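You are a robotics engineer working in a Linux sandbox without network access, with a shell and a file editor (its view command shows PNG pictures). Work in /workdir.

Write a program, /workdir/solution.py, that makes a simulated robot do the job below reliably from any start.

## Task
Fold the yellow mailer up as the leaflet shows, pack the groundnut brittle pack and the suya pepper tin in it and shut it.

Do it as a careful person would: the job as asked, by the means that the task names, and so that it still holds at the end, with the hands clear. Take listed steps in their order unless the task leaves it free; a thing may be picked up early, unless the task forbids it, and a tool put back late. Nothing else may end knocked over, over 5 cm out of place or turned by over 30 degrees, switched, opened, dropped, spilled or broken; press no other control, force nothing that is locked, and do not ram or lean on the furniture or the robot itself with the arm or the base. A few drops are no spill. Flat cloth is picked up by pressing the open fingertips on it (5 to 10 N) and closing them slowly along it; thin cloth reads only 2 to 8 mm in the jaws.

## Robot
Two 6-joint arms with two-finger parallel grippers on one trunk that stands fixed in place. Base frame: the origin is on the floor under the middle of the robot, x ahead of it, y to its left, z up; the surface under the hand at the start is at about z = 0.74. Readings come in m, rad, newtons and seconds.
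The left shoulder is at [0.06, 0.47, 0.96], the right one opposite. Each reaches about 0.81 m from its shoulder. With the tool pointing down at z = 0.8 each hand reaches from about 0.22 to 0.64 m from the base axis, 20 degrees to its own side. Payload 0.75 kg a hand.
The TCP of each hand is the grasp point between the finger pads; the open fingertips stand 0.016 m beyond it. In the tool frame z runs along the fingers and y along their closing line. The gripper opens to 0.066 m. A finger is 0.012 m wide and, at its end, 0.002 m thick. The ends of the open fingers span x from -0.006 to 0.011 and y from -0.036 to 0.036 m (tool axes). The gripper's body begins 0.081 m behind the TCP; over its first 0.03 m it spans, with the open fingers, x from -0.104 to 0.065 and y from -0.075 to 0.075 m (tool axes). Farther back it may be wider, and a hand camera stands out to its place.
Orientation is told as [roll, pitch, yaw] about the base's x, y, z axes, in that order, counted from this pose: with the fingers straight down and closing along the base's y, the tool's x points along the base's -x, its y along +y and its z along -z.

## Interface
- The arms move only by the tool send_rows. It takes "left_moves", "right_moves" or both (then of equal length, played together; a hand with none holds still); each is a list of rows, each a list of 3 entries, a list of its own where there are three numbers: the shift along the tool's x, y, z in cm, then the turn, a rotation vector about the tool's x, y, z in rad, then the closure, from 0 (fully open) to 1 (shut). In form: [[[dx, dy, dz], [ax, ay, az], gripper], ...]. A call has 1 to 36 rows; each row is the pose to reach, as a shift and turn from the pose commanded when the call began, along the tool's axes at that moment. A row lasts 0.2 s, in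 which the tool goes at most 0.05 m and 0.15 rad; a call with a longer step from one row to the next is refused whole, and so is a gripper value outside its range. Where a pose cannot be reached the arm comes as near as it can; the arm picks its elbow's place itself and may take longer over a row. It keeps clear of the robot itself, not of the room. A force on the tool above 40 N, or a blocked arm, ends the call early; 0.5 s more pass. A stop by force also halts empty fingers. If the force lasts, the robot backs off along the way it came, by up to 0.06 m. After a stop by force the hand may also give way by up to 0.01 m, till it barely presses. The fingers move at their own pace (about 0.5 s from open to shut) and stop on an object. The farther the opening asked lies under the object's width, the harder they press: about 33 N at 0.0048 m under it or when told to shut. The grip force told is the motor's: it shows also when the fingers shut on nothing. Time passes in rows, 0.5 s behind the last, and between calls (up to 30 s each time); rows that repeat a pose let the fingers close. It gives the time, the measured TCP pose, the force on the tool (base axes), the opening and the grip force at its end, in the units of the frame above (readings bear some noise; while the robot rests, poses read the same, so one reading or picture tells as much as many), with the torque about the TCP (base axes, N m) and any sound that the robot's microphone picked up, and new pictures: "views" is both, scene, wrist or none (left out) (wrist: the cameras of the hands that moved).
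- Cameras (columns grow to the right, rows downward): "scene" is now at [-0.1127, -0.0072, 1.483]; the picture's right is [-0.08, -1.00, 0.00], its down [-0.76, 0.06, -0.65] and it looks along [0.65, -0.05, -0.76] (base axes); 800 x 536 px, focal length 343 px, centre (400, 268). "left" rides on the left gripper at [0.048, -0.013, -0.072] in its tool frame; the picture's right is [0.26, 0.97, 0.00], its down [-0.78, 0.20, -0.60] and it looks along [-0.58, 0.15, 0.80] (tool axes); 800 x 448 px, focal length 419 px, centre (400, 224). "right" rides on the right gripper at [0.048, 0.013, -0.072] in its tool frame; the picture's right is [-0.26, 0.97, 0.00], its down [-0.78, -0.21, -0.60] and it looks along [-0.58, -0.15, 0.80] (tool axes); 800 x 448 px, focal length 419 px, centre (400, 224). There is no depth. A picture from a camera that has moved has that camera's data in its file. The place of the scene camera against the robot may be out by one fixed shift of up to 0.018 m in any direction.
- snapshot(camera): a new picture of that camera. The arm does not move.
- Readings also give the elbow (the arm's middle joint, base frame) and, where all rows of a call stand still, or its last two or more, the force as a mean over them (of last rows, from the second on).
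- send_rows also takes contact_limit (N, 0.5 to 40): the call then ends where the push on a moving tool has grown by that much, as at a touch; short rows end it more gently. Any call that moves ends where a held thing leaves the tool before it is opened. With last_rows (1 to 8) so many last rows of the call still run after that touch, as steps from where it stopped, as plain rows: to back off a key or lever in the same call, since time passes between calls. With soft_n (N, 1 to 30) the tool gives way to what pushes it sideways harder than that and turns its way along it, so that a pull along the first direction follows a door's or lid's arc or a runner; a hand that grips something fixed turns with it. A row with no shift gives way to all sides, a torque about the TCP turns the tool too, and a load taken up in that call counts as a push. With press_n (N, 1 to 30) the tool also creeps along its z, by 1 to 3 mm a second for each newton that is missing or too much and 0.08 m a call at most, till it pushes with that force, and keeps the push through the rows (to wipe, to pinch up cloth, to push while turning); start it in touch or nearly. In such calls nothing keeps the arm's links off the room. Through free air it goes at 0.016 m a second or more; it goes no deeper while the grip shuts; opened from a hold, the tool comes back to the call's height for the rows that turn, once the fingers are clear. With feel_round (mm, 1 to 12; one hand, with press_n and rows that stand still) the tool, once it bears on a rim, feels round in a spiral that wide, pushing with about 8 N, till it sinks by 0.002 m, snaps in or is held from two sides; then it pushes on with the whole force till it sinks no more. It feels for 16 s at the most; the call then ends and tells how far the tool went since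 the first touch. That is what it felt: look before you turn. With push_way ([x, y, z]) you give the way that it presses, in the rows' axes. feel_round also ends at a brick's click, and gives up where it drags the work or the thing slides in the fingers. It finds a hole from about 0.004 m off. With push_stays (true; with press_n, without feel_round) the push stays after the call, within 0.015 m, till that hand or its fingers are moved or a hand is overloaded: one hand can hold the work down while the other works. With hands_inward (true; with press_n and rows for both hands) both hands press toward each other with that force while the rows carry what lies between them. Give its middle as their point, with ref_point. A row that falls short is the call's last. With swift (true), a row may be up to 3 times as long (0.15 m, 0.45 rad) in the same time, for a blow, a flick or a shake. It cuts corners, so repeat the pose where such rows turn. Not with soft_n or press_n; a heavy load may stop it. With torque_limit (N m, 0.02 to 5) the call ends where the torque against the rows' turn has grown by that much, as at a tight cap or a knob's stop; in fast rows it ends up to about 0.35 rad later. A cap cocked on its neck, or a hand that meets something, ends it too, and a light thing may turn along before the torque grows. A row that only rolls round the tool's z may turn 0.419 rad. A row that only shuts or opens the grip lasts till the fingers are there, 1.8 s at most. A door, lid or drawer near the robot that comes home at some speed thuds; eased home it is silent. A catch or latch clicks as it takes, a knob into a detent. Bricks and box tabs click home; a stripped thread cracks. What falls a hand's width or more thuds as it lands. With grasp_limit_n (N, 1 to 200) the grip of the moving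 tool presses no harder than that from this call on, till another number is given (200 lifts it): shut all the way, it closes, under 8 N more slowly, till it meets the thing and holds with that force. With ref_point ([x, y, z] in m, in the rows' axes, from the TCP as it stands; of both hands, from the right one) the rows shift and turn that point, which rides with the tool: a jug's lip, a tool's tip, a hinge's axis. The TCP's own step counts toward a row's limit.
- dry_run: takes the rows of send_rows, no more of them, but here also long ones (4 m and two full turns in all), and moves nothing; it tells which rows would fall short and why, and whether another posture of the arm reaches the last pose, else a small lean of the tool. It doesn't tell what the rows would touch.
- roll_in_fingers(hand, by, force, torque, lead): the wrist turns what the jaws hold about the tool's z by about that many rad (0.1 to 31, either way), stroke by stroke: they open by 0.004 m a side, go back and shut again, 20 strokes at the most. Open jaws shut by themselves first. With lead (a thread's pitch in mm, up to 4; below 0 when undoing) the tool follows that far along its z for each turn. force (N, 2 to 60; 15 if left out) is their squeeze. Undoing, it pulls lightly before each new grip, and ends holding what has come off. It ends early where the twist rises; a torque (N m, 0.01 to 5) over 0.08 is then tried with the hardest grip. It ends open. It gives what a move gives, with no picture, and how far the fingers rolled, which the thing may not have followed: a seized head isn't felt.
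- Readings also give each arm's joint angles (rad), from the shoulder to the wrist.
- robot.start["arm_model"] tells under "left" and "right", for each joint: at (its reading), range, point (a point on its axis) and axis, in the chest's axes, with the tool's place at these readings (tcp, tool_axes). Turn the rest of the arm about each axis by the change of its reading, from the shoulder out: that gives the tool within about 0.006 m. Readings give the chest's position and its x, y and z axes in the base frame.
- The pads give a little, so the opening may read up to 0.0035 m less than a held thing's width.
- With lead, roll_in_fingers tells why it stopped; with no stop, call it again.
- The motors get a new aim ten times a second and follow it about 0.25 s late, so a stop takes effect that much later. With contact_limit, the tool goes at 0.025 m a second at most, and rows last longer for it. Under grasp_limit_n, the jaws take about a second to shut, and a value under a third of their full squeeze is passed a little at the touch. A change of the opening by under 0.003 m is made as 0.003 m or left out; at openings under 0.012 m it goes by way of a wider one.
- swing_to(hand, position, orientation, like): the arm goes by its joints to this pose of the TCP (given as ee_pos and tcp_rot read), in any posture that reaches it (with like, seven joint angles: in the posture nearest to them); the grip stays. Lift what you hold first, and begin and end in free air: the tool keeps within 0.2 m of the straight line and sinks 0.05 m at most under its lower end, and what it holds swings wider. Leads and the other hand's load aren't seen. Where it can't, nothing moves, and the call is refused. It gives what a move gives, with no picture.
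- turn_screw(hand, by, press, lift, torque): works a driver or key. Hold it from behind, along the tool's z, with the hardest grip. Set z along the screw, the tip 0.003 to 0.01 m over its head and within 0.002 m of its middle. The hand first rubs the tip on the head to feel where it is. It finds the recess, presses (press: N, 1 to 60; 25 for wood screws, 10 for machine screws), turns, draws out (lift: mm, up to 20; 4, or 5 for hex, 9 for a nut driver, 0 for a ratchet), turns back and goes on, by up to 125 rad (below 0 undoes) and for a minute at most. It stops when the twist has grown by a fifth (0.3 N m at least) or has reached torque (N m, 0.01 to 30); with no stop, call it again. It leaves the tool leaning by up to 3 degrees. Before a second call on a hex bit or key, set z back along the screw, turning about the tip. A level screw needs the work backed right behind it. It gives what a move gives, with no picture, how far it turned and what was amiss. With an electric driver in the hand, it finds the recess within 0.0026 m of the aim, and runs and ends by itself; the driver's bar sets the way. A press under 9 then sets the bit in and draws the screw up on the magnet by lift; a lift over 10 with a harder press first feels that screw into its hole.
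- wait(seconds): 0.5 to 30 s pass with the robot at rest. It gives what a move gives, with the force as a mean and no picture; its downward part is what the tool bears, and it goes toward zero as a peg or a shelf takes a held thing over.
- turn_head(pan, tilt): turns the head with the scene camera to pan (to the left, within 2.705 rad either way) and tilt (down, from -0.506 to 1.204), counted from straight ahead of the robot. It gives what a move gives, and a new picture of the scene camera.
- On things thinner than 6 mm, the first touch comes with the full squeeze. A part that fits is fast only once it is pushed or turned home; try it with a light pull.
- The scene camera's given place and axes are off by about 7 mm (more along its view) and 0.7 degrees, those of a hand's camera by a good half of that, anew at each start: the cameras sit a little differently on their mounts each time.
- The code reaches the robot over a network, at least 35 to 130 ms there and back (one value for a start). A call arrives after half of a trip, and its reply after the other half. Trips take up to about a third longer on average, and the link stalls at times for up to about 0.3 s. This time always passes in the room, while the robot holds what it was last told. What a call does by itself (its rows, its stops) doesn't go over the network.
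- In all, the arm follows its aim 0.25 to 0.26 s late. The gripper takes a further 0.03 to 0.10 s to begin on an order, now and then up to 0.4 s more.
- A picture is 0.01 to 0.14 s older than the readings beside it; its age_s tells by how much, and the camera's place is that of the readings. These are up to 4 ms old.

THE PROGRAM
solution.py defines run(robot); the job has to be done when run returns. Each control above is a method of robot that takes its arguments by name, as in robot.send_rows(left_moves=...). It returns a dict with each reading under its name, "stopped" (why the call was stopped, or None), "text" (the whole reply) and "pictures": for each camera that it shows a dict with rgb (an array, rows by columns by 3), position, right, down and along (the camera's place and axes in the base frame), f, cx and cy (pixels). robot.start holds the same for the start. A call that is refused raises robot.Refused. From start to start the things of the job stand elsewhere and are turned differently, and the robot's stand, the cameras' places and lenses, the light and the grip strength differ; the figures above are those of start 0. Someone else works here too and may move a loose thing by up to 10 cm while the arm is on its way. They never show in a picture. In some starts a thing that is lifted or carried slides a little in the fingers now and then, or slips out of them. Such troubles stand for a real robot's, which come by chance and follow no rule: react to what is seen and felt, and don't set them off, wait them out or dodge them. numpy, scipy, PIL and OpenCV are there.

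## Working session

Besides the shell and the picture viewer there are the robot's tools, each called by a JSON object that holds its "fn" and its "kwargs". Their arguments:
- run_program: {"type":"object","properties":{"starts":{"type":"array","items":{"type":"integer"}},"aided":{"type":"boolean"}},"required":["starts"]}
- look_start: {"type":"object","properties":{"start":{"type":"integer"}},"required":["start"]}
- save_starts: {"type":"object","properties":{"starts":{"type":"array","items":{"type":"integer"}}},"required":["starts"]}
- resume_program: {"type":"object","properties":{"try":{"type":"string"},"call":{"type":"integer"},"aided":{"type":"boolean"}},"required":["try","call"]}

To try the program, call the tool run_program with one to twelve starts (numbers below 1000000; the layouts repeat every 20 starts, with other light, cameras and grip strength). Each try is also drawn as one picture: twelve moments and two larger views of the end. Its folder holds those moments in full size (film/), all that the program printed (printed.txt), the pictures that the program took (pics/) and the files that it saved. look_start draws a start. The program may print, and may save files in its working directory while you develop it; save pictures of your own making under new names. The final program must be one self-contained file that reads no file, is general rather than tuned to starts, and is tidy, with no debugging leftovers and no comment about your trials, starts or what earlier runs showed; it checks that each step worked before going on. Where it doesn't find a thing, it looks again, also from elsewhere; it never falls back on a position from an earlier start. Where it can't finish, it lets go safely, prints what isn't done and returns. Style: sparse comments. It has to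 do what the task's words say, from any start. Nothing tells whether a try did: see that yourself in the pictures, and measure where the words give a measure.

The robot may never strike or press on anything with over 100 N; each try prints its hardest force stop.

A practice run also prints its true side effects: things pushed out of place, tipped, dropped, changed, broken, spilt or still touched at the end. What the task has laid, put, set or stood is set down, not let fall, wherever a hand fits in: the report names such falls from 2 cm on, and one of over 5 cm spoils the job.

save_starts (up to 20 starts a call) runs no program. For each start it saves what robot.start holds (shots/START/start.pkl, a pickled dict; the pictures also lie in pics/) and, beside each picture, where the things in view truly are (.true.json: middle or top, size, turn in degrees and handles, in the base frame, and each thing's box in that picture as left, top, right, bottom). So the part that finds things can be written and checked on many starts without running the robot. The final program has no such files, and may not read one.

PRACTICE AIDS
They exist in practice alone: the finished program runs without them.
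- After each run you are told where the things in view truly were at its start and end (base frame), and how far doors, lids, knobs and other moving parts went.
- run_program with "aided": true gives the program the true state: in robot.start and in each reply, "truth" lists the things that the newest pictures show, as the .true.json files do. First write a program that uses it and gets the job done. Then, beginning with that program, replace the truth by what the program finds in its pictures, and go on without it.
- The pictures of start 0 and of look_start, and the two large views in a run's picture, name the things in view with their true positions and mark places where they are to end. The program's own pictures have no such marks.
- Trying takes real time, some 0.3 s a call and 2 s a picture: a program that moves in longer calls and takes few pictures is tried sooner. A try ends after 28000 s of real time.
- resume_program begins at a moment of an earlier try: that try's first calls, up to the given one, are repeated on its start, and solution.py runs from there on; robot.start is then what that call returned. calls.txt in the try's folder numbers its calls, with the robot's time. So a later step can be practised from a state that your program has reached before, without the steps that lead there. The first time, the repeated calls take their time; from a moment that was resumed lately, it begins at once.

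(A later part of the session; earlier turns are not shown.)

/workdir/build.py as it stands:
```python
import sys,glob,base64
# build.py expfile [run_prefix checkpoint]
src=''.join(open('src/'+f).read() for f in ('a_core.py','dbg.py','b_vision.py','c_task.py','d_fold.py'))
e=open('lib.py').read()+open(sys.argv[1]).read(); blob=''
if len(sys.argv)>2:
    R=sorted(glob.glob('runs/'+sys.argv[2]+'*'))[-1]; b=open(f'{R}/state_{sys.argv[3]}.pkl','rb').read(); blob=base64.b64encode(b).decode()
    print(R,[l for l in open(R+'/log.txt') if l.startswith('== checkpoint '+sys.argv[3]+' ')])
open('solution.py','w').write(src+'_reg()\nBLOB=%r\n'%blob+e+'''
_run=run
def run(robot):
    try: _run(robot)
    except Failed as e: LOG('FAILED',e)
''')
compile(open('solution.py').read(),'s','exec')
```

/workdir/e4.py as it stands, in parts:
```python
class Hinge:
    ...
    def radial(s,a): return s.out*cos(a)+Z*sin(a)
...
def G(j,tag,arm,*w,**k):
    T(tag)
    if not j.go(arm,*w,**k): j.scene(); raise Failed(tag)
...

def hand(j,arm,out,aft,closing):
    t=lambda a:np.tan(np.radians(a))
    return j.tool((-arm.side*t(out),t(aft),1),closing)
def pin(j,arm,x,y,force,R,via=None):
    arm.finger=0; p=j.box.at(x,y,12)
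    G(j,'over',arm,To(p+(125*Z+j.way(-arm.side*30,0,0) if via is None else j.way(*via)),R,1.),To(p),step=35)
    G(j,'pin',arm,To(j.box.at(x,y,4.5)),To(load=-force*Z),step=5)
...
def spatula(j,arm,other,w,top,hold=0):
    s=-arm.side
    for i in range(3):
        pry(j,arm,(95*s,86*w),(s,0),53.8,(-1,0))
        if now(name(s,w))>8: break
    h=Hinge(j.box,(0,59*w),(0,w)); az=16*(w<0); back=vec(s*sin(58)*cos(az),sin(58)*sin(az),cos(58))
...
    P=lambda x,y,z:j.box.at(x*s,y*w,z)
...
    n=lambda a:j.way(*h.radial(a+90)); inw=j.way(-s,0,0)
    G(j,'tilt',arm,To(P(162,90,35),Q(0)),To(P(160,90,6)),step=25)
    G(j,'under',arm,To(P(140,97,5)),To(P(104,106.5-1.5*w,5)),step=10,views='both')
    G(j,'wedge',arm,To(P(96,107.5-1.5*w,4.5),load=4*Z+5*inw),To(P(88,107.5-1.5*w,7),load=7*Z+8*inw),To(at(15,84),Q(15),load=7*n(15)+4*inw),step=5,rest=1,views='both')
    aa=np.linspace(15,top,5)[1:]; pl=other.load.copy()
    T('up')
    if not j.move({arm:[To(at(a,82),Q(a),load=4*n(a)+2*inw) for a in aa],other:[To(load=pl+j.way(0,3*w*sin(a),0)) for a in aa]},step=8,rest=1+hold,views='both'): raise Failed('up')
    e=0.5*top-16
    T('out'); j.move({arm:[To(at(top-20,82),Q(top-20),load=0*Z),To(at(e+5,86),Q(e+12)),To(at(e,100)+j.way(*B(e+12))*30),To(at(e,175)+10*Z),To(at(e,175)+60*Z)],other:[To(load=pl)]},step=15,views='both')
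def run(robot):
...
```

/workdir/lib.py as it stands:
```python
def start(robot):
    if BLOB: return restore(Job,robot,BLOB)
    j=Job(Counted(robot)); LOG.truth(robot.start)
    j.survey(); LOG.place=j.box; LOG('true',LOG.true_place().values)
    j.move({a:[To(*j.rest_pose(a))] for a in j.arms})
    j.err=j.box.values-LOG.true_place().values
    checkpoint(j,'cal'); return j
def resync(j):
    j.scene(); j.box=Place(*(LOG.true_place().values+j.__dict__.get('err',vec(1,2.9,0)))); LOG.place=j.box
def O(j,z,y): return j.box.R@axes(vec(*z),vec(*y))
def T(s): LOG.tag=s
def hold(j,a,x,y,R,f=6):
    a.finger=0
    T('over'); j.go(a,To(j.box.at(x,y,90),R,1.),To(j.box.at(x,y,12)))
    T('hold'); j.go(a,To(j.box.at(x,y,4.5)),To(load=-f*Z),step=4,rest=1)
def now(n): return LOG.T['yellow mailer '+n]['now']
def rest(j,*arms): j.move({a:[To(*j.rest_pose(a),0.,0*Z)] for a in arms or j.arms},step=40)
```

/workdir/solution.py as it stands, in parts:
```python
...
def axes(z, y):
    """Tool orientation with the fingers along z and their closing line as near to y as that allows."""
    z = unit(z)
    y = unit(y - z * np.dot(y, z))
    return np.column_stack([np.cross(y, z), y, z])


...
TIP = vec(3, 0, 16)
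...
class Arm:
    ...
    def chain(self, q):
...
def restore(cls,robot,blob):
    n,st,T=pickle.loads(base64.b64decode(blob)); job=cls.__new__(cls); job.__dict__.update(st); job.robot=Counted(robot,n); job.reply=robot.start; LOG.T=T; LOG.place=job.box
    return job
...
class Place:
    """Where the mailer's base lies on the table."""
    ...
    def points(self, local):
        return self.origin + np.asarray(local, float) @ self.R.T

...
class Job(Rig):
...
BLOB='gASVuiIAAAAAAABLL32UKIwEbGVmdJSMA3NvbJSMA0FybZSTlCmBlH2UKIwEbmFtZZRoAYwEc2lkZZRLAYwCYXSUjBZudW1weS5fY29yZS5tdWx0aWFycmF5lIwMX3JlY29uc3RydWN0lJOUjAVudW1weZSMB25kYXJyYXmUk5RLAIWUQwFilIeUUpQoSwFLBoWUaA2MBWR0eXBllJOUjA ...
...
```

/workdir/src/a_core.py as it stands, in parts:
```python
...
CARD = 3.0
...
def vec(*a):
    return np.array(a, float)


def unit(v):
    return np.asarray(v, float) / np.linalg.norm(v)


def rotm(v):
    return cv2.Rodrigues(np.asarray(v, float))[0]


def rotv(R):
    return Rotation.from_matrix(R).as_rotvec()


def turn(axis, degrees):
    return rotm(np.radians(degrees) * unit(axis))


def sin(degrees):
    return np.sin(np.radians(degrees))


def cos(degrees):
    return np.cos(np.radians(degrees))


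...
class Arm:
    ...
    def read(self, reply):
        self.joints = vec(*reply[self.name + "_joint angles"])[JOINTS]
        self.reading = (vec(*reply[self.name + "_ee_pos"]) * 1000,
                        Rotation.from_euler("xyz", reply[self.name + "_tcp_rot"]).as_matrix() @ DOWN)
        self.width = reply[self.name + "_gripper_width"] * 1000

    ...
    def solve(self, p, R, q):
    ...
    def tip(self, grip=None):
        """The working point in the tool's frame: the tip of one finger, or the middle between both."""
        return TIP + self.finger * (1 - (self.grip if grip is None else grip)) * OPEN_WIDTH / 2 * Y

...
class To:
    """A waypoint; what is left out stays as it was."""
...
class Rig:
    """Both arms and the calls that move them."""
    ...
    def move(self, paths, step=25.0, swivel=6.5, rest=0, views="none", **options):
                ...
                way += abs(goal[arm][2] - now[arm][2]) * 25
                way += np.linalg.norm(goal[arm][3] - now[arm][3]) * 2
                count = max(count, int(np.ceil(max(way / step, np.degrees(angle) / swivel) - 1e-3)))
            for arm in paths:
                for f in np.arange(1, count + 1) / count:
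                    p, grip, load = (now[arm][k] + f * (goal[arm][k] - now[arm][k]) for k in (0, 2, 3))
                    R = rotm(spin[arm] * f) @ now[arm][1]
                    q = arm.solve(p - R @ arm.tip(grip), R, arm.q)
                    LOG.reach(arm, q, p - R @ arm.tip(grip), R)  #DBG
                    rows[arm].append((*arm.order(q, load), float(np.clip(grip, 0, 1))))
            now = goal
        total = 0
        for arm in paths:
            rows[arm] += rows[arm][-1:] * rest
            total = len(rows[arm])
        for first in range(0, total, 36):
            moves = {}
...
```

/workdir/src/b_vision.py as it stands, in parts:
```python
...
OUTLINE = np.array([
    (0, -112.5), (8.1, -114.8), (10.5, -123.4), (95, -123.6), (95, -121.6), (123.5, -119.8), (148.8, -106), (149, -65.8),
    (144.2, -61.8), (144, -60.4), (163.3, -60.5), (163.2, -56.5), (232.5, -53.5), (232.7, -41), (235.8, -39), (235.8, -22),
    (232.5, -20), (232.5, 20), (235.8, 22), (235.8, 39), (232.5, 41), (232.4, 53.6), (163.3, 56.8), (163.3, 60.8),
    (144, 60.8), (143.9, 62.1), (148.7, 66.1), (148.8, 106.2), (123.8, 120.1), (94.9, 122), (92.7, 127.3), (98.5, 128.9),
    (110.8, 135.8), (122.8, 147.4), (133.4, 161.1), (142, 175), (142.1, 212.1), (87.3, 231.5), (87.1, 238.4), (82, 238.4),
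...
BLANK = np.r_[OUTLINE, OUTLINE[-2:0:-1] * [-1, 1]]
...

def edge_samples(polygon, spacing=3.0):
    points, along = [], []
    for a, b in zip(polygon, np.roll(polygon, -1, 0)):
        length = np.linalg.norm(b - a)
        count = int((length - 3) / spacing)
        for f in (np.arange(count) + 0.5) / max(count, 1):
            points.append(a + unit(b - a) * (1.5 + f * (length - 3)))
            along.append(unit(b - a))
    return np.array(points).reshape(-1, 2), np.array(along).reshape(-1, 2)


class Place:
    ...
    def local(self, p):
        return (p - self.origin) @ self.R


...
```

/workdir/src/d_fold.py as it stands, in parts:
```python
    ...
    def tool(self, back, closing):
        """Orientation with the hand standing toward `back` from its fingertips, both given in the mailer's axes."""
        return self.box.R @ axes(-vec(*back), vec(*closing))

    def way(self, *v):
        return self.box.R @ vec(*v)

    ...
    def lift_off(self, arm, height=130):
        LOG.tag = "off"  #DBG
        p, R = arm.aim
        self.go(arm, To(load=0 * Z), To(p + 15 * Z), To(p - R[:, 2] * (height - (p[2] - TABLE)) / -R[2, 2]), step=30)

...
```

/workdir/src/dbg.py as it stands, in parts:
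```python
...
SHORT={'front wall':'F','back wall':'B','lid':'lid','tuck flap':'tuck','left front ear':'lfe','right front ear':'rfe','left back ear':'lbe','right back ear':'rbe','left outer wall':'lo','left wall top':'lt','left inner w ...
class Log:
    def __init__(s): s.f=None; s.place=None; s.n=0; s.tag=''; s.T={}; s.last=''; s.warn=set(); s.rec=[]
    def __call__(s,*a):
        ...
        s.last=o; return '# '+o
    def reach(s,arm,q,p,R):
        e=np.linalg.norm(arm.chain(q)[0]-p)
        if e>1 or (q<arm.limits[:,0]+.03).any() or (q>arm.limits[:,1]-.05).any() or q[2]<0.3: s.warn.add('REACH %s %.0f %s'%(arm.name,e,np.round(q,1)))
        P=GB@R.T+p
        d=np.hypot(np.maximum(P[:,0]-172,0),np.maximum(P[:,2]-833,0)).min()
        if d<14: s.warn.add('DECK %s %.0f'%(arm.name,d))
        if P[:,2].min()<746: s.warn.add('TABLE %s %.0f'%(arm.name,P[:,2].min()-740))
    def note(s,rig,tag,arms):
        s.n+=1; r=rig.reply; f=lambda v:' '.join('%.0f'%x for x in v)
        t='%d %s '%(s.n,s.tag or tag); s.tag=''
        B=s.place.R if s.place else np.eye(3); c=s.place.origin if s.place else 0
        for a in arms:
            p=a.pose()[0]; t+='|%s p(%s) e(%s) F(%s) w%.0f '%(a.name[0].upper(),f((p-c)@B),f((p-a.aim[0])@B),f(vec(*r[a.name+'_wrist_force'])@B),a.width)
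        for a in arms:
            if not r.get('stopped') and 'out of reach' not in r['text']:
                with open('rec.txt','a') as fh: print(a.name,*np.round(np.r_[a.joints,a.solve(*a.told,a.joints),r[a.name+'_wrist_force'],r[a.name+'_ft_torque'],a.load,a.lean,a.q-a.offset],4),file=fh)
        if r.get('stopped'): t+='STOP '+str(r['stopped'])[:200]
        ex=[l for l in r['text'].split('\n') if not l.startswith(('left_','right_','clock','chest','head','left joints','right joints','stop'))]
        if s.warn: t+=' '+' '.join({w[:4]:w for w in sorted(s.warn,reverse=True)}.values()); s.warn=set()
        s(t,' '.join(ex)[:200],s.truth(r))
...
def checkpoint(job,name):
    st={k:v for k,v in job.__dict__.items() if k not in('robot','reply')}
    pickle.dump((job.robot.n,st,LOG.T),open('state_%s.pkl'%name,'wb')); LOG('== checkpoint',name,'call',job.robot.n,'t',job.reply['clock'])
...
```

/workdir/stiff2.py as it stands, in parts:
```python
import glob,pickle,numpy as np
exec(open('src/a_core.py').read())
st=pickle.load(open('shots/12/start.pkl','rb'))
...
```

```bash
cd /workdir
python3 - <<'E'
s=open('p1.py').read()
s=s.replace("Q=lambda a:j.tool(back,s*h.radial(a+90))\n    P=","B=lambda a:back if w<0 else turn(X,0.6*a+12)@back\n    Q=lambda a:j.tool(B(a),s*h.radial(a+90))\n    P=")
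s=s.replace("at=lambda a,x,r=50:h.at(a,r,1.5,x*s*X)\n    n=lambda a:j.way(*h.radial(a+90)); inw","at=lambda a,x,r=48.5-1.5*w:h.at(a,r,1.5,x*s*X)\n    n=lambda a:j.way(*h.radial(a+90)); inw")
s=s.replace("To(P(104,108,5))","To(P(104,106.5-1.5*w,5))").replace("P(96,109,4.5)","P(96,107.5-1.5*w,4.5)").replace("P(88,109,7)","P(88,107.5-1.5*w,7)").replace("j.way(*back)*30","j.way(*B(e+12))*30")
s=s[:s.index('def flatten')]
open('p1.py','w').write(s)
E
cat p1.py > e4.py && cat >> e4.py <<'E'
def run(robot):
    j=start(robot); L,R=j.arms; arm=R; s=1
    pin(j,L,5,24,20,hand(j,L,17,-17,(1,0,0))); resync(j)
    spatula(j,R,L,1,78,hold=10)
    j.lift_off(L); rest(j); resync(j); checkpoint(j,'bup')
    pin(j,L,-142,-20,15,hand(j,L,35,0,(0,-1,0))); resync(j)
    h=Hinge(j.box,(0,59),(0,1)); a0=now('back wall'); R.finger=0
    if a0<25: return
    Q=j.tool((sin(78),-0.1,cos(78)),(0,-1,0))
    at=lambda a,x=66,off=10:h.at(a,200,off,x*X)
    G(j,'pre',R,To(at(a0,150,35)+30*Z,Q,1.),To(at(a0,120,35)),To(at(a0,66,35)),step=30,views='both')
    for aa in ((a0+10,60,75,90),(100,110),(120,),(130,),(140,),(150,)):
        G(j,'l%d'%aa[-1],R,*[To(at(a)) for a in aa],step=20,rest=1,views='scene')
    G(j,'back',R,*[To(at(a)) for a in (130,110,90,70,55)],To(at(55,170)),step=25,views='scene')
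    j.lift_off(L); rest(j); resync(j); checkpoint(j,'back')
E
python3 build.py e4.py 024 front
```

```text
runs/024_start12 ['== checkpoint front call 47 t 125.6\n']
```

{"fn": "resume_program", "kwargs": {"try": "runs/024_start12", "call": 47, "aided": true}}

```text
start 12: the program ran to its end; ended at 202 s after 29 calls; force stops 0; side effects: none; picture: runs/029_start12/film.png
truly, at the start (base frame, m): yellow mailer middle [0.306, 0.016, 0.741], turned -81.0 degrees; groundnut brittle pack middle [0.485, -0.273, 0.749], turned -5.0 degrees; yellow mailer inside top [0.309, 0.016, 0.743], turned -81.0 degrees; suya pepper tin middle [0.513, 0.244, 0.749], turned 33.0 degrees; yellow mailer left back ear middle [0.375, 0.15, 0.741], turned to 0.0 degrees (shut 90.0, open 0.0); yellow mailer left lid wing middle [0.467, 0.155, 0.741], turned to 0.0 degrees (shut 90.0, open 0.0); yellow mailer right outer wall middle [0.327, -0.113, 0.741], turned to -0.0 degrees (shut 90.0, open 0.0); yellow mailer left outer wall middle [0.284, 0.145, 0.741], turned to -0.0 degrees (shut 90.0, open 0.0); yellow mailer right wall top middle [0.333, -0.149, 0.741], turned to 0.0 degrees (shut 90.0, open 0.0); yellow mailer back wall middle [0.396, 0.031, 0.741], turned to -0.0 degrees (shut 90.0, open 0.0); yellow mailer left wall top middle [0.278, 0.18, 0.741], turned to 0.0 degrees (shut 90.0, open 0.0); yellow mailer right inner wall middle [0.339, -0.184, 0.741], turned to 0.0 degrees (shut 90.0, open 0.0); yellow mailer right back ear middle [0.414, -0.089, 0.741], turned to 0.0 degrees (shut 90.0, open 0.0); yellow mailer lid middle [0.485, 0.045, 0.741], turned to -0.0 degrees (shut 90.0, open 0.0); yellow mailer left inner wall middle [0.273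, 0.215, 0.741], turned to 0.0 degrees (shut 90.0, open 0.0); yellow mailer right front ear middle [0.236, -0.119, 0.741], turned to -0.0 degrees (shut 90.0, open 0.0)
truly, at the end (base frame, m): yellow mailer middle [0.355, -0.009, 0.742], turned -92.0 degrees; groundnut brittle pack middle [0.507, -0.216, 0.749], turned -8.0 degrees; yellow mailer inside top [0.359, -0.01, 0.743], turned -92.0 degrees; suya pepper tin middle [0.513, 0.244, 0.749], turned 33.0 degrees; yellow mailer right inner wall middle [0.348, -0.211, 0.743], turned to 1.3 degrees (shut 90.0, open 0.0); yellow mailer left inner wall middle [0.361, 0.193, 0.742], turned to 0.0 degrees (shut 90.0, open 0.0); yellow mailer right lid wing middle [0.451, -0.124, 0.857], turned to 0.1 degrees (shut 90.0, open 0.0); yellow mailer right wall top middle [0.349, -0.176, 0.742], turned to 1.2 degrees (shut 90.0, open 0.0); yellow mailer left wall top middle [0.36, 0.157, 0.742], turned to 0.8 degrees (shut 90.0, open 0.0); yellow mailer right front ear middle [0.284, -0.128, 0.772], turned to -8.5 degrees (shut 90.0, open 0.0); yellow mailer right back ear middle [0.418, -0.132, 0.772], turned to 8.1 degrees (shut 90.0, open 0.0); yellow mailer right outer wall middle [0.35, -0.14, 0.742], turned to -0.1 degrees (shut 90.0, open 0.0); yellow mailer left lid wing middle [0.458, 0.099, 0.857], turned to 1.2 degrees (shut 90.0, open 0.0); yellow mailer left front ear middle [0.29, 0.113, 0.772], turned to -11.9 degrees (shut 90.0, open 0.0); yellow mailer left outer wall middle [0.359, 0.122, 0.742], turned to 0.0 degrees (shut 90.0, open 0.0); yellow mailer left back ear middle [0.43, 0.109, 0.77], turned to -1.2 degrees (shut 90.0, open 0.0)
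truly, parts that move: yellow mailer left back ear turns from 90 (shut) to 0 (open) degrees: 0 at the start, -2.3 to 1.2 on the way, -1.2 at the end; yellow mailer left lid wing turns from 90 (shut) to 0 (open) degrees: 0 at the start, 0 to 1.3 on the way, 1.2 at the end; yellow mailer right outer wall turns from 90 (shut) to 0 (open) degrees: -0 at the start, -3.6 to 0.2 on the way, -0.1 at the end; yellow mailer left outer wall turns from 90 (shut) to 0 (open) degrees: -0 at the start, -0 to 2.2 on the way, 0 at the end; yellow mailer right wall top turns from 90 (shut) to 0 (open) degrees: 0 at the start, 0 to 1.2 on the way, 1.2 at the end; yellow mailer back wall turns from 90 (shut) to 0 (open) degrees: -0 at the start, -0 to 136.1 on the way, 67.8 at the end; yellow mailer left wall top turns from 90 (shut) to 0 (open) degrees: 0 at the start, 0 to 0.8 on the way, 0.8 at the end; yellow mailer right inner wall turns from 90 (shut) to 0 (open) degrees: 0 at the start, 0 to 1.3 on the way, 1.3 at the end
```

```bash
cd /workdir && ./lg
```

```text
48 over |L p(4 23 11) e(-1 -1 -1) F(-7 -4 3) w0   # M(355 -4 741)y-91 t0 F=83 lfe=-12 rfe=-8 lbe=1 rt=1 ri=1 lw=1 
49 pin |L p(5 24 3) e(-0 0 -1) F(-9 -5 23) w0   # M(355 -5 741)y-91 t0 F=83 lfe=-12 rfe=-8 lbe=1 rt=1 ri=1 lw=1 
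50 snap 
51 pre |R p(155 84 6) e(-1 -2 -2) F(-1 1 3) w66   
52 in |R p(149 86 -1) e(0 -0 -1) F(7 -1 6) w66   
53 lift |R p(139 85 31) e(1 -1 -4) F(4 0 -3) w66   # M(355 -5 741)y-91 t0 F=83 lfe=-12 rfe=-8 lbe=1 rbe=36 rt=1 ri=1 lw=1 
54 ease |R p(158 84 35) e(-1 -2 -0) F(-5 7 -3) w66   # M(355 -5 741)y-91 t0 F=83 lfe=-12 rfe=-8 lbe=1 rbe=12 rt=1 ri=1 lw=1 
55 tilt |R p(160 92 7) e(0 2 1) F(2 -4 3) w66   
56 under |R p(110 113 7) e(6 8 2) F(7 -7 7) w66   # M(355 -5 741)y-91 t0 F=83 lfe=-12 rfe=-8 lbe=1 rbe=28 rt=1 ri=1 lw=1 
57 wedge |R p(92 114 13) e(8 9 1) F(1 11 -12) w66   # M(356 -5 741)y-90 t0 F=83 B=15 lfe=-12 rfe=-8 lbe=1 rbe=31 rt=1 ri=1 lw=1 
58 up |R p(92 78 44) e(10 8 -3) F(3 6 3) w66 |L p(4 25 3) e(-0 1 -1) F(-9 -8 25) w0   # M(356 -5 741)y-90 t0 F=83 B=75 lfe=-12 rfe=-8 lbe=1 rbe=28 rt=1 ri=1 lw=1 
59 out |R p(175 102 77) e(-0 -1 -1) F(-1 5 -6) w66 |L p(4 25 4) e(-0 1 -1) F(-1 -1 25) w0   # M(356 -5 741)y-90 t0 F=83 B=33 lfe=-12 rfe=-8 lbe=1 rbe=14 rt=1 ri=1 lw=1 
60 off |L p(-33 -14 131) e(1 -0 1) F(8 3 -2) w0   # M(357 -6 742)y-90 t0 F=83 B=33 lfe=-12 rfe=-8 lbe=1 rbe=14 rt=1 ri=1 lw=1 
61 move |L p(-333 -34 192) e(1 1 2) F(3 5 0) w66 |R p(325 -21 192) e(-1 2 2) F(-0 -0 -4) w66   
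62 snap 
== checkpoint bup call 62 t 168.1
63 over |L p(-142 -19 11) e(-0 1 -1) F(-2 -3 3) w0   
64 pin |L p(-140 -17 5) e(2 3 1) F(-6 -4 26) w0   # M(358 -8 742)y-90 t0 F=83 B=33 lfe=-12 rfe=-8 lbe=1 rbe=14 rt=1 ri=1 lw=1 
65 snap 
66 pre |R p(63 243 80) e(-3 -4 1) F(4 -8 3) w0  REACH right 0 [ 0.3  1.2  0.9  1.6  1.1 -2.1]  
67 l90 |R p(69 73 200) e(3 4 -2) F(-2 8 -5) w0   # M(358 -8 745)y-90 t2 F=83 B=83 lid=7 lfe=-12 rfe=-8 lbe=1 rbe=14 lo=2 rt=1 ri=1 lw=1 
68 l110 |R p(71 6 191) e(5 6 -2) F(-3 7 -5) w0   # M(358 -8 744)y-91 t2 F=83 B=103 lid=7 lfe=-12 rfe=-8 lbe=1 rbe=14 lo=2 rt=1 ri=1 lw=1 
69 l120 |R p(71 -25 178) e(5 8 -2) F(-2 7 -5) w0   # M(358 -8 744)y-91 t2 F=83 B=103 lid=8 lfe=-12 rfe=-8 rbe=14 lo=1 lt=1 rt=1 ri=1 lw=1 
70 l130 |R p(69 -57 159) e(3 5 -2) F(0 2 4) w0   # M(358 -8 744)y-91 t2 F=83 B=123 lid=10 lfe=-12 rfe=-8 rbe=11 lo=2 lt=1 rt=1 ri=1 lw=1 
71 l140 |R p(70 -83 137) e(4 4 -1) F(0 4 3) w0   # M(357 -9 744)y-91 t1 F=83 B=132 lid=12 lfe=-12 rfe=-8 lbe=-2 rbe=11 lo=2 lt=1 rt=1 ri=1 lw=1 
72 l150 |R p(70 -103 110) e(4 6 -1) F(0 4 4) w0  REACH right 0 [ 0.8  0.5  2.4  2.5  1.2 -3. ]  # M(355 -9 743)y-92 t1 F=83 B=136 lid=19 lfe=-12 rfe=-8 lbe=-2 rbe=11 lo=1 lt=1 ro=-4 rt=1 ri=1 lw=1 
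73 back |R p(169 184 158) e(-1 2 -2) F(-2 8 -5) w0   # M(355 -10 742)y-92 t0 F=83 B=68 lid=6 lfe=-12 rfe=-8 lbe=-1 rbe=8 lt=1 ro=-4 rt=1 ri=1 lw=1 
74 off |L p(-231 -19 131) e(1 2 1) F(3 4 -4) w0   # M(355 -9 742)y-92 t0 F=83 B=68 lid=6 lfe=-12 rfe=-8 lbe=-1 rbe=8 lt=1 ro=-4 rt=1 ri=1 lw=1 
75 move |L p(-337 -30 193) e(0 2 3) F(3 6 1) w66 |R p(324 -31 189) e(1 0 -1) F(-2 4 -3) w66   # M(355 -9 742)y-92 t0 F=83 B=68 lid=6 lfe=-12 rfe=-8 lbe=-1 rbe=8 lt=1 rt=1 ri=1 lw=1 
76 snap 
== checkpoint back call 76 t 201.8
```

```bash
cd /workdir
python3 - <<'E'
s=open('src/b_vision.py').read()
add='''# Each panel: its parent, a point of its crease, the way it lies from there when flat, and its corners.
PANELS = {
    "base": (None, (0, 0), (0, 0), [(-98.2, -59), (98.2, -59), (98.2, 59), (-98.2, 59)]),
    "front wall": ("base", (0, -59), (0, -1), [(95, -59), (-95, -59), *BLANK[-3:], *OUTLINE[:4]]),
    "back wall": ("base", (0, 59), (0, 1), [(-95, 59), (95, 59), (95, 123.9), (-95, 123.9)]),
    "lid": ("back wall", (0, 123.9), (0, 1), [(-86.9, 123.9), (86.9, 123.9), (86.9, 238.4), (-86.9, 238.4)]),
    "tuck flap": ("lid", (0, 238.4), (0, 1), BLANK[39:50])}
for _side, _s in (("right", 1), ("left", -1)):
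    for _name, _parent, _x, _corners in (
            ("front ear", "front wall", 95, [(95, -62), *OUTLINE[4:9]]),
            ("back ear", "back wall", 95, [(95, 62), *OUTLINE[25:30]]),
            ("lid wing", "lid", 86.9, [(86.9, 126.6), *OUTLINE[30:38]]),
            ("outer wall", "base", 98.2, [(98.2, 60.6), (98.2, -60.6), (163.3, -60.6), (163.3, 60.6)]),
            ("wall top", _side + " outer wall", 163.3, [(163.3, 56.7), (163.3, -56.7), (170.1, -56.4), (170.1, 56.4)]),
            ("inner wall", _side + " wall top", 170.1, [(170.1, 56.4), (170.1, -56.4), *OUTLINE[12:22]])):
        PANELS[f"{_side} {_name}"] = _parent, (_s * _x, 0), (_s, 0), (np.array(_corners) * [_s, 1])[::_s]


def fold(angles):
    """For each panel, the rotation and the shift that take it from the flat blank to where these angles put it."""
    frames = {"base": (np.eye(3), np.zeros(3))}
    for name, (parent, point, out, _) in PANELS.items():
        if parent:
            R, t = frames[parent]
            Q, point = turn(np.cross(vec(*out, 0), Z), angles.get(name, 0)), vec(*point, CARD / 2)
            frames[name] = R @ Q, t + R @ (point - Q @ point)
    return frames


def edge_samples('''
s=s.replace('def edge_samples(',add,1)
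open('src/b_vision.py','w').write(s)
s=open('src/dbg.py').read()
s=s.replace("        if P[:,2].min()<746:","        if s.place is not None: s.clear(arm,p,R,s.grip)\n        if P[:,2].min()<746:")
s=s.replace("def reach(s,arm,q,p,R):","def angles(s): return s.A if s.A is not None else {k[14:]:v['now'] for k,v in s.T.items() if 'now' in v}\n"
"    def clear(s,arm,p,R,grip):\n"
"        H={k:s.place.local(v@R.T+p) for k,v in hand_points(arm.side,grip).items()}; s.H[arm.name]=H\n"
"        for k,v in gaps(H,s.angles()).items(): s.gap[arm.name[0]+':'+k]=min(v,s.gap.get(arm.name[0]+':'+k,99))\n"
"        if len(s.H)==2:\n"
"            from scipy.spatial import cKDTree\n"
"            a,b=[np.vstack(list(h.values()))[::3] for h in s.H.values()]; s.gap['hands']=min(s.gap.get('hands',99),cKDTree(a).query(b,distance_upper_bound=60)[0].min()-15)\n"
"    def reach(s,arm,q,p,R,grip=1.):\n        s.grip=grip")
s=s.replace("s.rec=[]","s.A=None; s.H={}; s.gap={}; s.lim=8")
s=s.replace("        if s.warn: t+=","        t+=' '.join('%s=%.0f'%(k,v) for k,v in s.gap.items() if v<(2 if 'fing' in k else s.lim)); s.gap={}\n        if s.warn: t+=")
s=s.replace("""        for a in arms:
            if not r.get('stopped') and 'out of reach' not in r['text']:
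                with open('rec.txt','a') as fh: print(a.name,*np.round(np.r_[a.joints,a.solve(*a.told,a.joints),r[a.name+'_wrist_force'],r[a.name+'_ft_torque'],a.load,a.lean,a.q-a.offset],4),file=fh)
""","")
s+='''
def _box(x,y,z,st=9):
    g=[np.linspace(a,b,max(2,int(abs(b-a)/st)+1)) for a,b in (x,y,z)]
    P=np.stack(np.meshgrid(*g),-1).reshape(-1,3)
    return P[sum((P[:,i]==g[i][0])|(P[:,i]==g[i][-1]) for i in range(3))>0]
_HP={}
def hand_points(side,grip):
    k=(side,round(grip,1))
    if k not in _HP:
        F=[]
        for z in np.arange(6,-81,-6.):
            f=min(1,(16-z)/65); P=_box((-2-22*f,8+18*f),(6*f,2.2+26*f),(z,z),6)+[0,33*(1-k[1]),0]; F+=[P,P*[1,-1,1]]
        _HP[k]={'fing':np.vstack(F),'rail':_box((-24,24),(-75,75),(-112,-81)),'cam':_box((24,63),(-14*side-11,-14*side+11),(-91,-69)),
                'hous':np.r_[_box((-104,-60),(-25,25),(-160,-105)),_box((-60,-24),(-15,15),(-150,-115))],'wrist':_box((-28,28),(-30,30),(-215,-112),14)}
    return _HP[k]
_SD={}
def gaps(H,angles):
    if not _SD:
        for n,pn in PANELS.items():
            m=np.zeros((700,700),np.uint8); cv2.fillPoly(m,[np.int32(np.round(np.array(pn[3])+[350,250]))],1); _SD[n]=cv2.distanceTransform(1-m,cv2.DIST_L2,5)
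    out={}
    for n,(R,t) in fold(angles).items():
        for k,P in H.items():
            Q=(P-t)@R; ij=np.clip(np.int32(Q[:,:2]+[350.5,250.5]),0,699)
            d=np.hypot(_SD[n][ij[:,1],ij[:,0]],np.maximum(abs(Q[:,2]-1.5)-1.5,0)).min()
            if k!='fing' or d<2 and LOG.A is not None: out[k+'/'+SHORT.get(n,n)]=d
    return out
'''
open('src/dbg.py','w').write(s)
s=open('src/a_core.py').read()
s=s.replace("LOG.reach(arm, q, p - R @ arm.tip(grip), R)","LOG.reach(arm, q, p - R @ arm.tip(grip), R, grip)")
open('src/a_core.py','w').write(s)
E
cat > mock.py <<'E'
# mock.py : runs solution.py's run() against a perfect robot (angles from LOG.A if the experiment sets it)
import sys,os,numpy as np
src=open('solution.py').read(); g={'__name__':'sol0'}; exec(compile(src,'solution.py','exec'),g)
LOG=g['LOG']; Rig=g['Rig']; Job=g['Job']
class Bot:
    start={}; Refused=Exception
    def __getattr__(s,k):
        def f(**kw):
            r={'stopped':None,'text':'','clock':0,'left_wrist_force':[0,0,0],'right_wrist_force':[0,0,0]}
            return r
        return f
def take(self,reply):
    self.reply=reply
    for a in self.arms: a.joints=a.q-a.offset; a.width=66*(1-a.grip)
    return reply
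Rig.take=take; Job.scene=lambda s:None
LOG.f=sys.stdout; g['MOCK']=True; g['checkpoint']=lambda *a:None
_n=LOG.note
def note(rig,tag,arms):
    LOG.n+=1; t='%s '%(LOG.tag or tag); LOG.tag=''
    t+=' '.join('%s=%.0f'%(k,v) for k,v in LOG.gap.items() if v<(2 if 'fing' in k else 12)); LOG.gap={}
    print(t,*{w[:4]:w for w in sorted(LOG.warn,reverse=True)}.values(),*[a.name[0]+str(np.round(a.q,1)) for a in arms]); LOG.warn=set()
LOG.note=note
g['run'](Bot())
E
python3 - <<'E'
import re
s=open('/workdir/lib.py').read()
s+='''MOCK=False
def assume(**k):
    if MOCK:
        inv={v:n for n,v in SHORT.items()}
        if LOG.A is None: LOG.A=LOG.angles()
        LOG.A.update({inv[a]:b for a,b in k.items()})
def now(n): return LOG.angles()[n]
'''
open('/workdir/lib.py','w').write(s)
s=open('/workdir/p1.py').read()
s+='''
def ear(j,arm,w,top=145):
    s=-arm.side; a=now('back wall' if w>0 else 'front wall'); h=Hinge(j.box,(0,59*w),(0,w)); arm.finger=0
    at=lambda f,rho=38,d=6,r=22:h.at(a,r,d*cos(f)-rho*sin(f),s*X*(95+rho*cos(f)+d*sin(f)))
    R0,R1=[hand(j,arm,o,aft,(1,0,0)) for o,aft in (EB if w>0 else EF)]
    bl=lambda f:rotm(rotv(R1@R0.T)*np.clip(f,0,1))@R0
    key=('r' if s>0 else 'l')+('b' if w>0 else 'f')+'e'
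    G(j,'e0',arm,To(at(0,40,22)-R0[:,2]*70+20*Z,R0,1.),step=35)
    G(j,'e1',arm,To(at(0,40,22)),step=25)
    for ff in ((30,60),(90,),(110,),(130,),(top,)):
        assume(**{key:ff[-1]})
        G(j,'e%d'%ff[-1],arm,*[To(at(f),bl((f-30)/100),load=1.5*unit(at(f+1)-at(f))) for f in ff],step=15,rest=1,views='scene')
    G(j,'eb',arm,*[To(at(f),bl((f-30)/100),load=0*Z) for f in (120,90,60)],To(at(45,55)-R0[:,2]*30),To(at(45,55)-R0[:,2]*80+20*Z),step=20,views='scene')
EB=((48,0),(30,-30)); EF=((25,-5),(32,12))
'''
open('/workdir/p1.py','w').write(s)
E
cat p1.py > e4.py && cat >> e4.py <<'E'
def run(robot):
    j=start(robot); L,R=j.arms; assume(B=82,F=85,lid=6)
    pin(j,L,-40,-8,12,hand(j,L,25,-6,(1,0,0))); resync(j)
    ear(j,R,1); assume(rbe=75); ear(j,R,-1); assume(rfe=75); rest(j,R)
    j.lift_off(L); rest(j); resync(j)
    pin(j,R,40,-8,12,hand(j,R,20,-6,(1,0,0))); resync(j)
    ear(j,L,1); assume(lbe=75); ear(j,L,-1); assume(lfe=75); rest(j,L)
    j.lift_off(R); rest(j); resync(j); checkpoint(j,'ears')
E
python3 build.py e4.py 029 back && python3 mock.py
```

```text
runs/029_start12 ['== checkpoint back call 76 t 201.8\n']
over  l[ 0.9  0.7  1.7  0.5  0.4 -2.7]
pin  l[ 0.9  0.7  1.7  0.5  0.4 -2.7]
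e0  REACH right 0 [ 0.3  0.2  2.2  1.2  0.6 -3.2] r[ 0.3  0.5  2.   1.2  0.8 -3.8]
e1  REACH right 0 [ 0.3  0.5  1.9  1.3  0.8 -3.8] r[ 0.4  0.7  1.9  1.4  0.7 -3.9]
e60 r:rail/rw=11 r:fing/rbe=0 REACH right 0 [ 0.4  0.7  1.9  1.5  0.7 -3.9] r[ 0.6  0.5  2.1  1.7  0.5 -4.1]
e90  REACH right 0 [ 0.7  0.5  2.1  1.9  0.4 -4.3] r[ 0.8  0.5  2.1  2.1  0.3 -4.5]
e110  REACH right 0 [ 0.8  0.5  2.1  2.3  0.2 -4.7] r[ 0.8  0.5  2.1  2.8  0.1 -5.1]
e130  REACH right 0 [ 0.9  0.5  2.   3.9  0.2 -6.3] r[ 0.9  0.5  2.   3.9  0.2 -6.3]
e145  REACH right 0 [ 0.9  0.6  2.   4.   0.1 -6.4] r[ 0.9  0.6  2.   4.   0.1 -6.4]
eb  REACH right 0 [ 0.4  0.2  2.3  1.3  0.6 -3.9] r[ 0.4  0.2  2.3  1.3  0.6 -3.9]
e0  REACH right 0 [ 0.5  0.2  2.3  1.2  0.5 -3.7] r[ 0.9  0.   2.3  0.5  0.4 -2.7]
e1 r:fing/rfe=0 REACH right 0 [ 0.9  0.3  2.3  0.9  0.2 -3.1] r[ 0.9  0.4  2.3  1.1  0.2 -3.3]
e60 r:fing/rfe=0 REACH right 0 [ 0.8  0.4  2.1  0.9  0.3 -3.2] r[ 0.8  0.4  2.1  0.9  0.4 -3.1]
e90  REACH right 0 [ 0.7  0.5  2.   0.9  0.5 -3.1] r[ 0.7  0.5  2.   0.9  0.5 -3.1]
e110  REACH right 0 [ 0.7  0.5  1.9  0.9  0.6 -3.1] r[ 0.7  0.5  1.9  0.9  0.6 -3.1]
e130 r:fing/rfe=1 REACH right 0 [ 0.7  0.6  1.9  0.9  0.6 -3.1] r[ 0.7  0.6  1.9  1.   0.6 -3.1]
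e145 r:fing/rfe=1 REACH right 0 [ 0.8  0.6  1.9  1.   0.6 -3.1] r[ 0.8  0.6  1.9  1.   0.6 -3.1]
eb  REACH right 0 [ 0.7  0.3  2.2  0.8  0.5 -3.1] r[ 0.7  0.1  2.2  0.6  0.6 -2.9]
move  r[ 0.5 -0.1  2.1 -0.   1.2 -0.3]
off  l[ 0.8  0.3  1.9  0.4  0.6 -2.6]
move  l[ 0.5 -0.1  2.1 -0.   1.2 -0.3] r[ 0.5 -0.1  2.1 -0.   1.2 -0.3]
over  r[ 0.9  0.6  1.7  0.3  0.4 -2.4]
pin  r[ 0.9  0.7  1.7  0.3  0.4 -2.4]
e0  REACH left 0 [ 0.3  0.4  2.   1.2  0.7 -3.4] l[ 0.3  0.5  1.8  1.2  0.9 -3.7]
e1 l:fing/lbe=1 REACH left 0 [ 0.4  0.6  1.8  1.2  0.8 -3.7] l[ 0.4  0.7  1.7  1.3  0.8 -3.8]
e60 l:rail/lw=11 l:fing/lbe=0 REACH left 0 [ 0.5  0.6  1.9  1.5  0.6 -3.9] l[ 0.6  0.6  2.   1.6  0.5 -4. ]
e90  REACH left 0 [ 0.7  0.5  2.   1.8  0.3 -4.2] l[ 0.7  0.5  2.   1.8  0.3 -4.2]
e110  REACH left 0 [ 0.8  0.5  2.   1.9  0.2 -4.4] l[ 0.8  0.5  2.   2.2  0.1 -4.6]
e130  REACH left 0 [ 0.9  0.6  2.   2.9  0.1 -5.3] l[ 0.9  0.6  2.   3.8  0.1 -6.2]
e145  REACH left 0 [ 0.9  0.6  1.9  4.   0.1 -6.4] l[ 0.9  0.6  1.9  4.   0.1 -6.4]
eb  REACH left 0 [ 0.4  0.3  2.1  1.2  0.6 -3.8] l[ 0.4  0.3  2.1  1.2  0.6 -3.8]
e0  REACH left 0 [ 0.5  0.2  2.2  1.1  0.6 -3.7] l[ 0.8  0.1  2.3  0.6  0.5 -2.8]
e1 l:fing/lfe=0 REACH left 0 [ 0.9  0.3  2.2  0.9  0.3 -3.1] l[ 0.9  0.4  2.2  1.   0.3 -3.3]
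e60 l:fing/lfe=0 REACH left 0 [ 0.8  0.4  2.1  0.8  0.3 -3.2] l[ 0.8  0.5  2.   0.8  0.5 -3.1]
e90  REACH left 0 [ 0.7  0.6  1.9  0.8  0.6 -3.1] l[ 0.7  0.6  1.9  0.8  0.6 -3.1]
e110  REACH left 0 [ 0.7  0.6  1.8  0.9  0.7 -3.1] l[ 0.7  0.6  1.8  0.9  0.7 -3.1]
e130 l:fing/lfe=1 REACH left 0 [ 0.7  0.6  1.8  0.9  0.7 -3.1] l[ 0.7  0.6  1.8  0.9  0.7 -3.1]
e145 l:fing/lfe=1 REACH left 0 [ 0.8  0.6  1.8  0.9  0.7 -3. ] l[ 0.8  0.6  1.8  0.9  0.7 -3. ]
eb  REACH left 0 [ 0.7  0.3  2.1  0.7  0.6 -3. ] l[ 0.7  0.2  2.1  0.6  0.7 -3. ]
move  l[ 0.5 -0.1  2.1 -0.   1.2 -0.3]
off  r[ 0.9  0.3  1.9  0.2  0.7 -2.4]
move  l[ 0.5 -0.1  2.1 -0.   1.2 -0.3] r[ 0.5 -0.1  2.1 -0.   1.2 -0.3]
```

```bash
cd /workdir && cat > opt.py <<'E'
# offline pose search: evaluate(poses) -> min margin
import sys,numpy as np
src=open('solution.py').read(); g={'__name__':'sol0'}; exec(compile(src,'solution.py','exec'),g); globals().update({k:v for k,v in g.items() if not k.startswith('__')})
from scipy.spatial import cKDTree
class B: start={}; Refused=Exception
j=restore(Job,B(),BLOB); j.box=Place(352,0,-90); ARM=j.right; INV={v:n for n,v in SHORT.items()}
for a in j.arms: a.offset=a.offset*0
def H(out,aft,psi,s=1):
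    t=lambda a:np.tan(np.radians(a)); z=-unit(vec(s*t(out),t(aft),1)); return j.box.R@axes(z,np.cross(z,vec(s*cos(psi),sin(psi),0)))
def pts(tip,R,grip=1.,finger=0,side=-1):
    p=tip-R@(TIP+finger*(1-grip)*33*Y); return p,{k:j.box.local(v@R.T+p) for k,v in hand_points(side,grip).items()}
def evaluate(poses,other=None,fing=(),verbose=False):
    tree=cKDTree(np.vstack(list(other.values()))) if other else None
    q=vec(.5,-.1,2.1,0,1.2,-.3); worst={}; P0,R0=ARM.chain(q)[:2]; qs=[]
    def put(k,v): worst[k]=min(v,worst.get(k,99))
    for i,(tip,R,grip,finger,angs) in enumerate(poses):
        p,Hd=pts(tip,R,grip,finger)
        if i==0:
            for f in (.25,.5,.75): q=ARM.solve(P0+(p-P0)*f,rotm(rotv(R@R0.T)*f)@R0,q)
        q=ARM.solve(p,R,q); qs.append(q)
        put('reach',30-10*np.linalg.norm(ARM.chain(q)[0]-p)); put('lim',60*np.minimum(q-ARM.limits[:,0],ARM.limits[:,1]-q)[[0,2,3,4,5]].min()); put('sh',100*(1.22-q[1])); put('elbow',40*(q[2]-.3)); put('sing',100*(abs(q[4])-.15))
        A=np.vstack([v for k,v in Hd.items() if k!='fing']); put('table',A[:,2].min()-3)
        W=j.box.points(A); put('deck',np.hypot(np.maximum(W[:,0]-172,0),np.maximum(W[:,2]-833,0)).min()-14)
        if tree: put('hands',min(tree.query(A[::2],distance_upper_bound=70)[0].min()-15,55))
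        for an in angs:
            for n,(Rr,t) in fold({INV[k]:v for k,v in an.items()}).items():
                S=SHORT.get(n,n)
                if S[0]=='l' and S!='lid' or S in('base','rt'): continue
                Q=((np.vstack([A,Hd['fing']]) if S in fing else A)-t)@Rr; ij=np.clip(np.int32(Q[:,:2]+[350.5,250.5]),0,699)
                put(S,np.hypot(_SD[n][ij[:,1],ij[:,0]],np.maximum(abs(Q[:,2]-1.5)-1.5,0)).min())
    if verbose: print({k:round(v) for k,v in sorted(worst.items(),key=lambda x:x[1])[:7]}); print(np.round(qs[0],1),np.round(qs[len(qs)//2],1),np.round(qs[-1],1))
    v=np.array(list(worst.values())); return -4*np.log(np.exp(-np.maximum(v,-200)/4).sum())
gaps({'x':np.zeros((1,3))},{})
def search(f,x0,sig,n=250,seed=0):
    r=np.random.default_rng(seed); x=np.array(x0,float); b=f(x); sig=np.array(sig,float)
    for i in range(n):
        y=x+sig*r.normal(size=len(x))*(r.random(len(x))<.6)*(1-.8*i/n); v=f(y)
        if v>b: x,b=y,v
    print(np.round(x),round(b,1)); f(x,True); return x
def blend(A,Bm,f): return rotm(rotv(Bm@A.T)*np.clip(f,0,1))@A
E
cat > o1.py <<'E'
from opt import *
other=pts(j.box.at(-50,-5,4),H(18,-6,90,-1),side=1)[1]
def mk(w):
  def f(x,v=False):
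    P=[]; pen=0
    for ph,rho,d,r in ((0,42,20,30),(45,40,6,28),(80,38,6,25),(110,38,6,22),(145,38,6,22)):
        h=Hinge(j.box,(0,59*w),(0,w)); R=blend(H(*x[:3]),H(*x[3:]),(ph-30)/100)
        tip=h.at(80,r,d*cos(ph)-rho*sin(ph),X*(95+rho*cos(ph)+d*sin(ph)))
        k='rbe' if w>0 else 'rfe'
        P.append((tip,R,1.,0,[{'B':b,'F':85,'lid':8,'rbe':75,'rfe':0,k:ph} for b in (86,)]))
        nrm=j.way(sin(ph),w*cos(ph),0); c=np.degrees(np.arcsin(-R[:,2]@nrm))
        pen+=max(0,(-15 if ph<50 else 15 if ph<120 else 24)-c)
    return evaluate(P,other,fing=('rw','lid','rfe' if w>0 else 'rbe'),verbose=v)-pen
  return f
for x0 in ((35,-15,30,15,-28,90),(45,0,-20,20,-30,-90)): search(mk(1),x0,(8,8,25)*2,200)
for x0 in ((15,0,-45,20,20,-45),(15,0,90,20,20,60)): search(mk(-1),x0,(8,8,25)*2,150)
E
sed -i 's/if not k.startswith(.__.)})/if not k.startswith("__")})/' opt.py; time python3 o1.py
```

```text
[ 47.  -1.  13.  19. -36. 128.] 4.1
{'rw': 8, 'lid': 10, 'F': 11, 'sing': 12, 'tuck': 18, 'lim': 21, 'rfe': 21}
[ 0.4  0.7  1.8  1.4  0.7 -2.6] [ 0.8  0.5  1.9  0.5  0.3 -2.5] [ 1.   0.6  1.9 -1.4  0.4 -1.5]
[  36.    6.  -82.   11.  -28. -113.] 1.5
{'rw': 3, 'sing': 9, 'hands': 11, 'lid': 16, 'F': 21, 'rfe': 21, 'tuck': 25}
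[ 0.5  0.7  1.7  0.9  0.8 -0.3] [0.8 0.5 2.  0.7 0.2 0.3] [ 1.   0.6  1.8 -0.8  0.5  2.1]
[-14.  -3. -51.  49.  -1.   4.] 11.1
{'rw': 18, 'deck': 18, 'lid': 19, 'sing': 19, 'hands': 19, 'tuck': 20, 'rbe': 23}
[ 1.1  0.6  1.7 -0.2  1.   0.5] [ 0.9  0.4  2.   0.1  0.3 -0.4] [ 0.8  0.6  2.1  1.9  0.6 -2.7]
[  0.  -9. 101.  33.   7.  55.] 13.6
{'rbe': 19, 'lim': 21, 'lid': 22, 'rw': 22, 'deck': 24, 'tuck': 25, 'reach': 30}
[ 1.1  0.4  2.  -0.2  0.6 -2.1] [ 0.9  0.5  1.9  0.3  0.6 -2.4] [ 0.8  0.6  1.9  1.   0.5 -2.7]
real	0m13.637s
user	0m13.463s
sys	0m0.196s
```

```bash
cd /workdir && python3 - <<'E'
s=open('p1.py').read()
s=s.replace('''def hand(j,arm,out,aft,closing):
    t=lambda a:np.tan(np.radians(a))
    return j.tool((-arm.side*t(out),t(aft),1),closing)''','''def hand(j,arm,out,aft,psi):
    t=lambda a:np.tan(np.radians(a)); s=-arm.side; z=-vec(s*t(out),t(aft),1)
    return j.box.R@axes(z,np.cross(z,vec(s*cos(psi),sin(psi),0)))''')
s=s.replace("R0,R1=[hand(j,arm,o,aft,(1,0,0)) for o,aft in (EB if w>0 else EF)]","R0,R1=[hand(j,arm,*e) for e in (EB if w>0 else EF)]")
s=s.replace("EB=((48,0),(30,-30)); EF=((25,-5),(32,12))","EB=((45,-2,15),(15,-30,115)); EF=((10,-6,90),(30,10,60))")
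s=s.replace("To(at(0,40,22)-R0","To(at(0,42,22,28)-R0").replace("To(at(0,40,22)),step=25","To(at(0,42,22,28)),step=25")
open('p1.py','w').write(s)
E
cat p1.py > e4.py && cat >> e4.py <<'E'
def run(robot):
    j=start(robot); L,R=j.arms; assume(B=78,F=85,lid=6)
    pin(j,L,-50,-5,12,hand(j,L,18,-6,90)); resync(j)
    ear(j,R,1); assume(rbe=75); ear(j,R,-1); assume(rfe=75); rest(j,R)
    j.lift_off(L); rest(j); resync(j)
    pin(j,R,50,0,12,hand(j,R,15,-6,90),via=(0,0,125)); resync(j)
    ear(j,L,1); assume(lbe=75); ear(j,L,-1); assume(lfe=75); rest(j,L)
    j.lift_off(R); rest(j); resync(j); checkpoint(j,'ears')
E
python3 build.py e4.py 029 back && python3 mock.py
```

```text
runs/029_start12 ['== checkpoint back call 76 t 201.8\n']
over  l[ 0.9  0.7  1.6  0.2  0.5 -2.4]
pin  l[ 0.9  0.7  1.6  0.2  0.5 -2.4]
e0  r[ 0.3  0.4  2.   1.2  0.8 -2.5]
e1  r[ 0.4  0.7  1.9  1.4  0.7 -2.6]
e60 r:rail/rw=0 r:fing/rbe=0 r[ 0.6  0.5  2.   1.   0.4 -2.7]
e90 r:rail/rw=0 r:cam/rw=11 r:fing/rbe=0 r[ 0.8  0.5  1.9  0.2  0.3 -2.3]
e110 r:fing/rbe=1 r[ 0.9  0.5  1.9 -0.4  0.3 -1.9]
e130  r[ 1.   0.6  1.9 -1.   0.4 -1.7]
e145  r[ 1.   0.6  1.8 -1.   0.4 -1.7]
eb r:rail/rw=0 r:cam/rw=11 r[ 0.5  0.2  2.1  0.8  0.6 -2.6]
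e0  r[ 1.   0.1  2.1 -0.   0.7 -2.1]
e1  r[ 1.   0.4  2.1 -0.   0.4 -2.1]
e60 r:fing/rfe=0 r[ 0.8  0.5  2.   0.3  0.5 -2.4]
e90 r:fing/rfe=0 r[ 0.8  0.5  1.9  0.6  0.6 -2.5]
e110 r:fing/rfe=0 r[ 0.8  0.5  1.9  0.7  0.6 -2.6]
e130 r:fing/rfe=1 r[ 0.8  0.6  1.9  0.9  0.6 -2.6]
e145 r:fing/rfe=1 r[ 0.8  0.6  1.9  0.9  0.6 -2.6]
eb  r[ 0.8  0.2  2.   0.2  0.8 -2.3]
move  r[ 0.5 -0.1  2.1 -0.   1.2 -0.3]
off  l[ 0.9  0.3  1.8  0.2  0.7 -2.4]
move  l[ 0.5 -0.1  2.1 -0.   1.2 -0.3] r[ 0.5 -0.1  2.1 -0.   1.2 -0.3]
over  r[ 0.9  0.6  1.7  0.1  0.6 -2.3]
pin  r[ 0.9  0.7  1.7  0.1  0.5 -2.3]
e0  l[ 0.4  0.5  1.8  1.1  0.8 -2.4]
e1 l:fing/lbe=0 l[ 0.5  0.7  1.7  1.2  0.7 -2.5]
e60 l:rail/lw=0 l:fing/lbe=0 l[ 0.7  0.6  1.9  0.9  0.5 -2.6]
e90 l:rail/lw=0 l:cam/lw=10 l:fing/lbe=0 l[ 0.8  0.5  1.8  0.3  0.4 -2.4]
e110 l:cam/lw=12 l:fing/lbe=1 l[ 0.9  0.6  1.8 -0.3  0.3 -2.1]
e130  l[ 1.   0.6  1.8 -0.9  0.4 -1.8]
e145 hands=8 l[ 1.   0.6  1.8 -0.9  0.4 -1.9]
eb l:rail/lw=0 l:cam/lw=10 l[ 0.5  0.3  2.   0.8  0.7 -2.6]
e0  l[ 1.   0.2  2.1  0.   0.7 -2.2]
e1 l:fing/lfe=0 l[ 1.   0.4  2.1  0.   0.5 -2.2]
e60 l:fing/lfe=0 l[ 0.8  0.5  1.9  0.3  0.6 -2.5]
e90 l:fing/lfe=0 l[ 0.8  0.6  1.8  0.5  0.6 -2.5]
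e110 l:fing/lfe=0 l[ 0.8  0.6  1.8  0.7  0.7 -2.6]
e130 l:fing/lfe=1 l[ 0.8  0.6  1.8  0.8  0.7 -2.6]
e145 l:fing/lfe=1 l[ 0.8  0.6  1.8  0.8  0.7 -2.6]
eb  l[ 0.8  0.2  1.9  0.3  0.8 -2.4]
move  l[ 0.5 -0.1  2.1 -0.   1.2 -0.3]
off  r[ 0.9  0.3  1.8  0.1  0.8 -2.3]
move  l[ 0.5 -0.1  2.1 -0.   1.2 -0.3] r[ 0.5 -0.1  2.1 -0.   1.2 -0.3]
```

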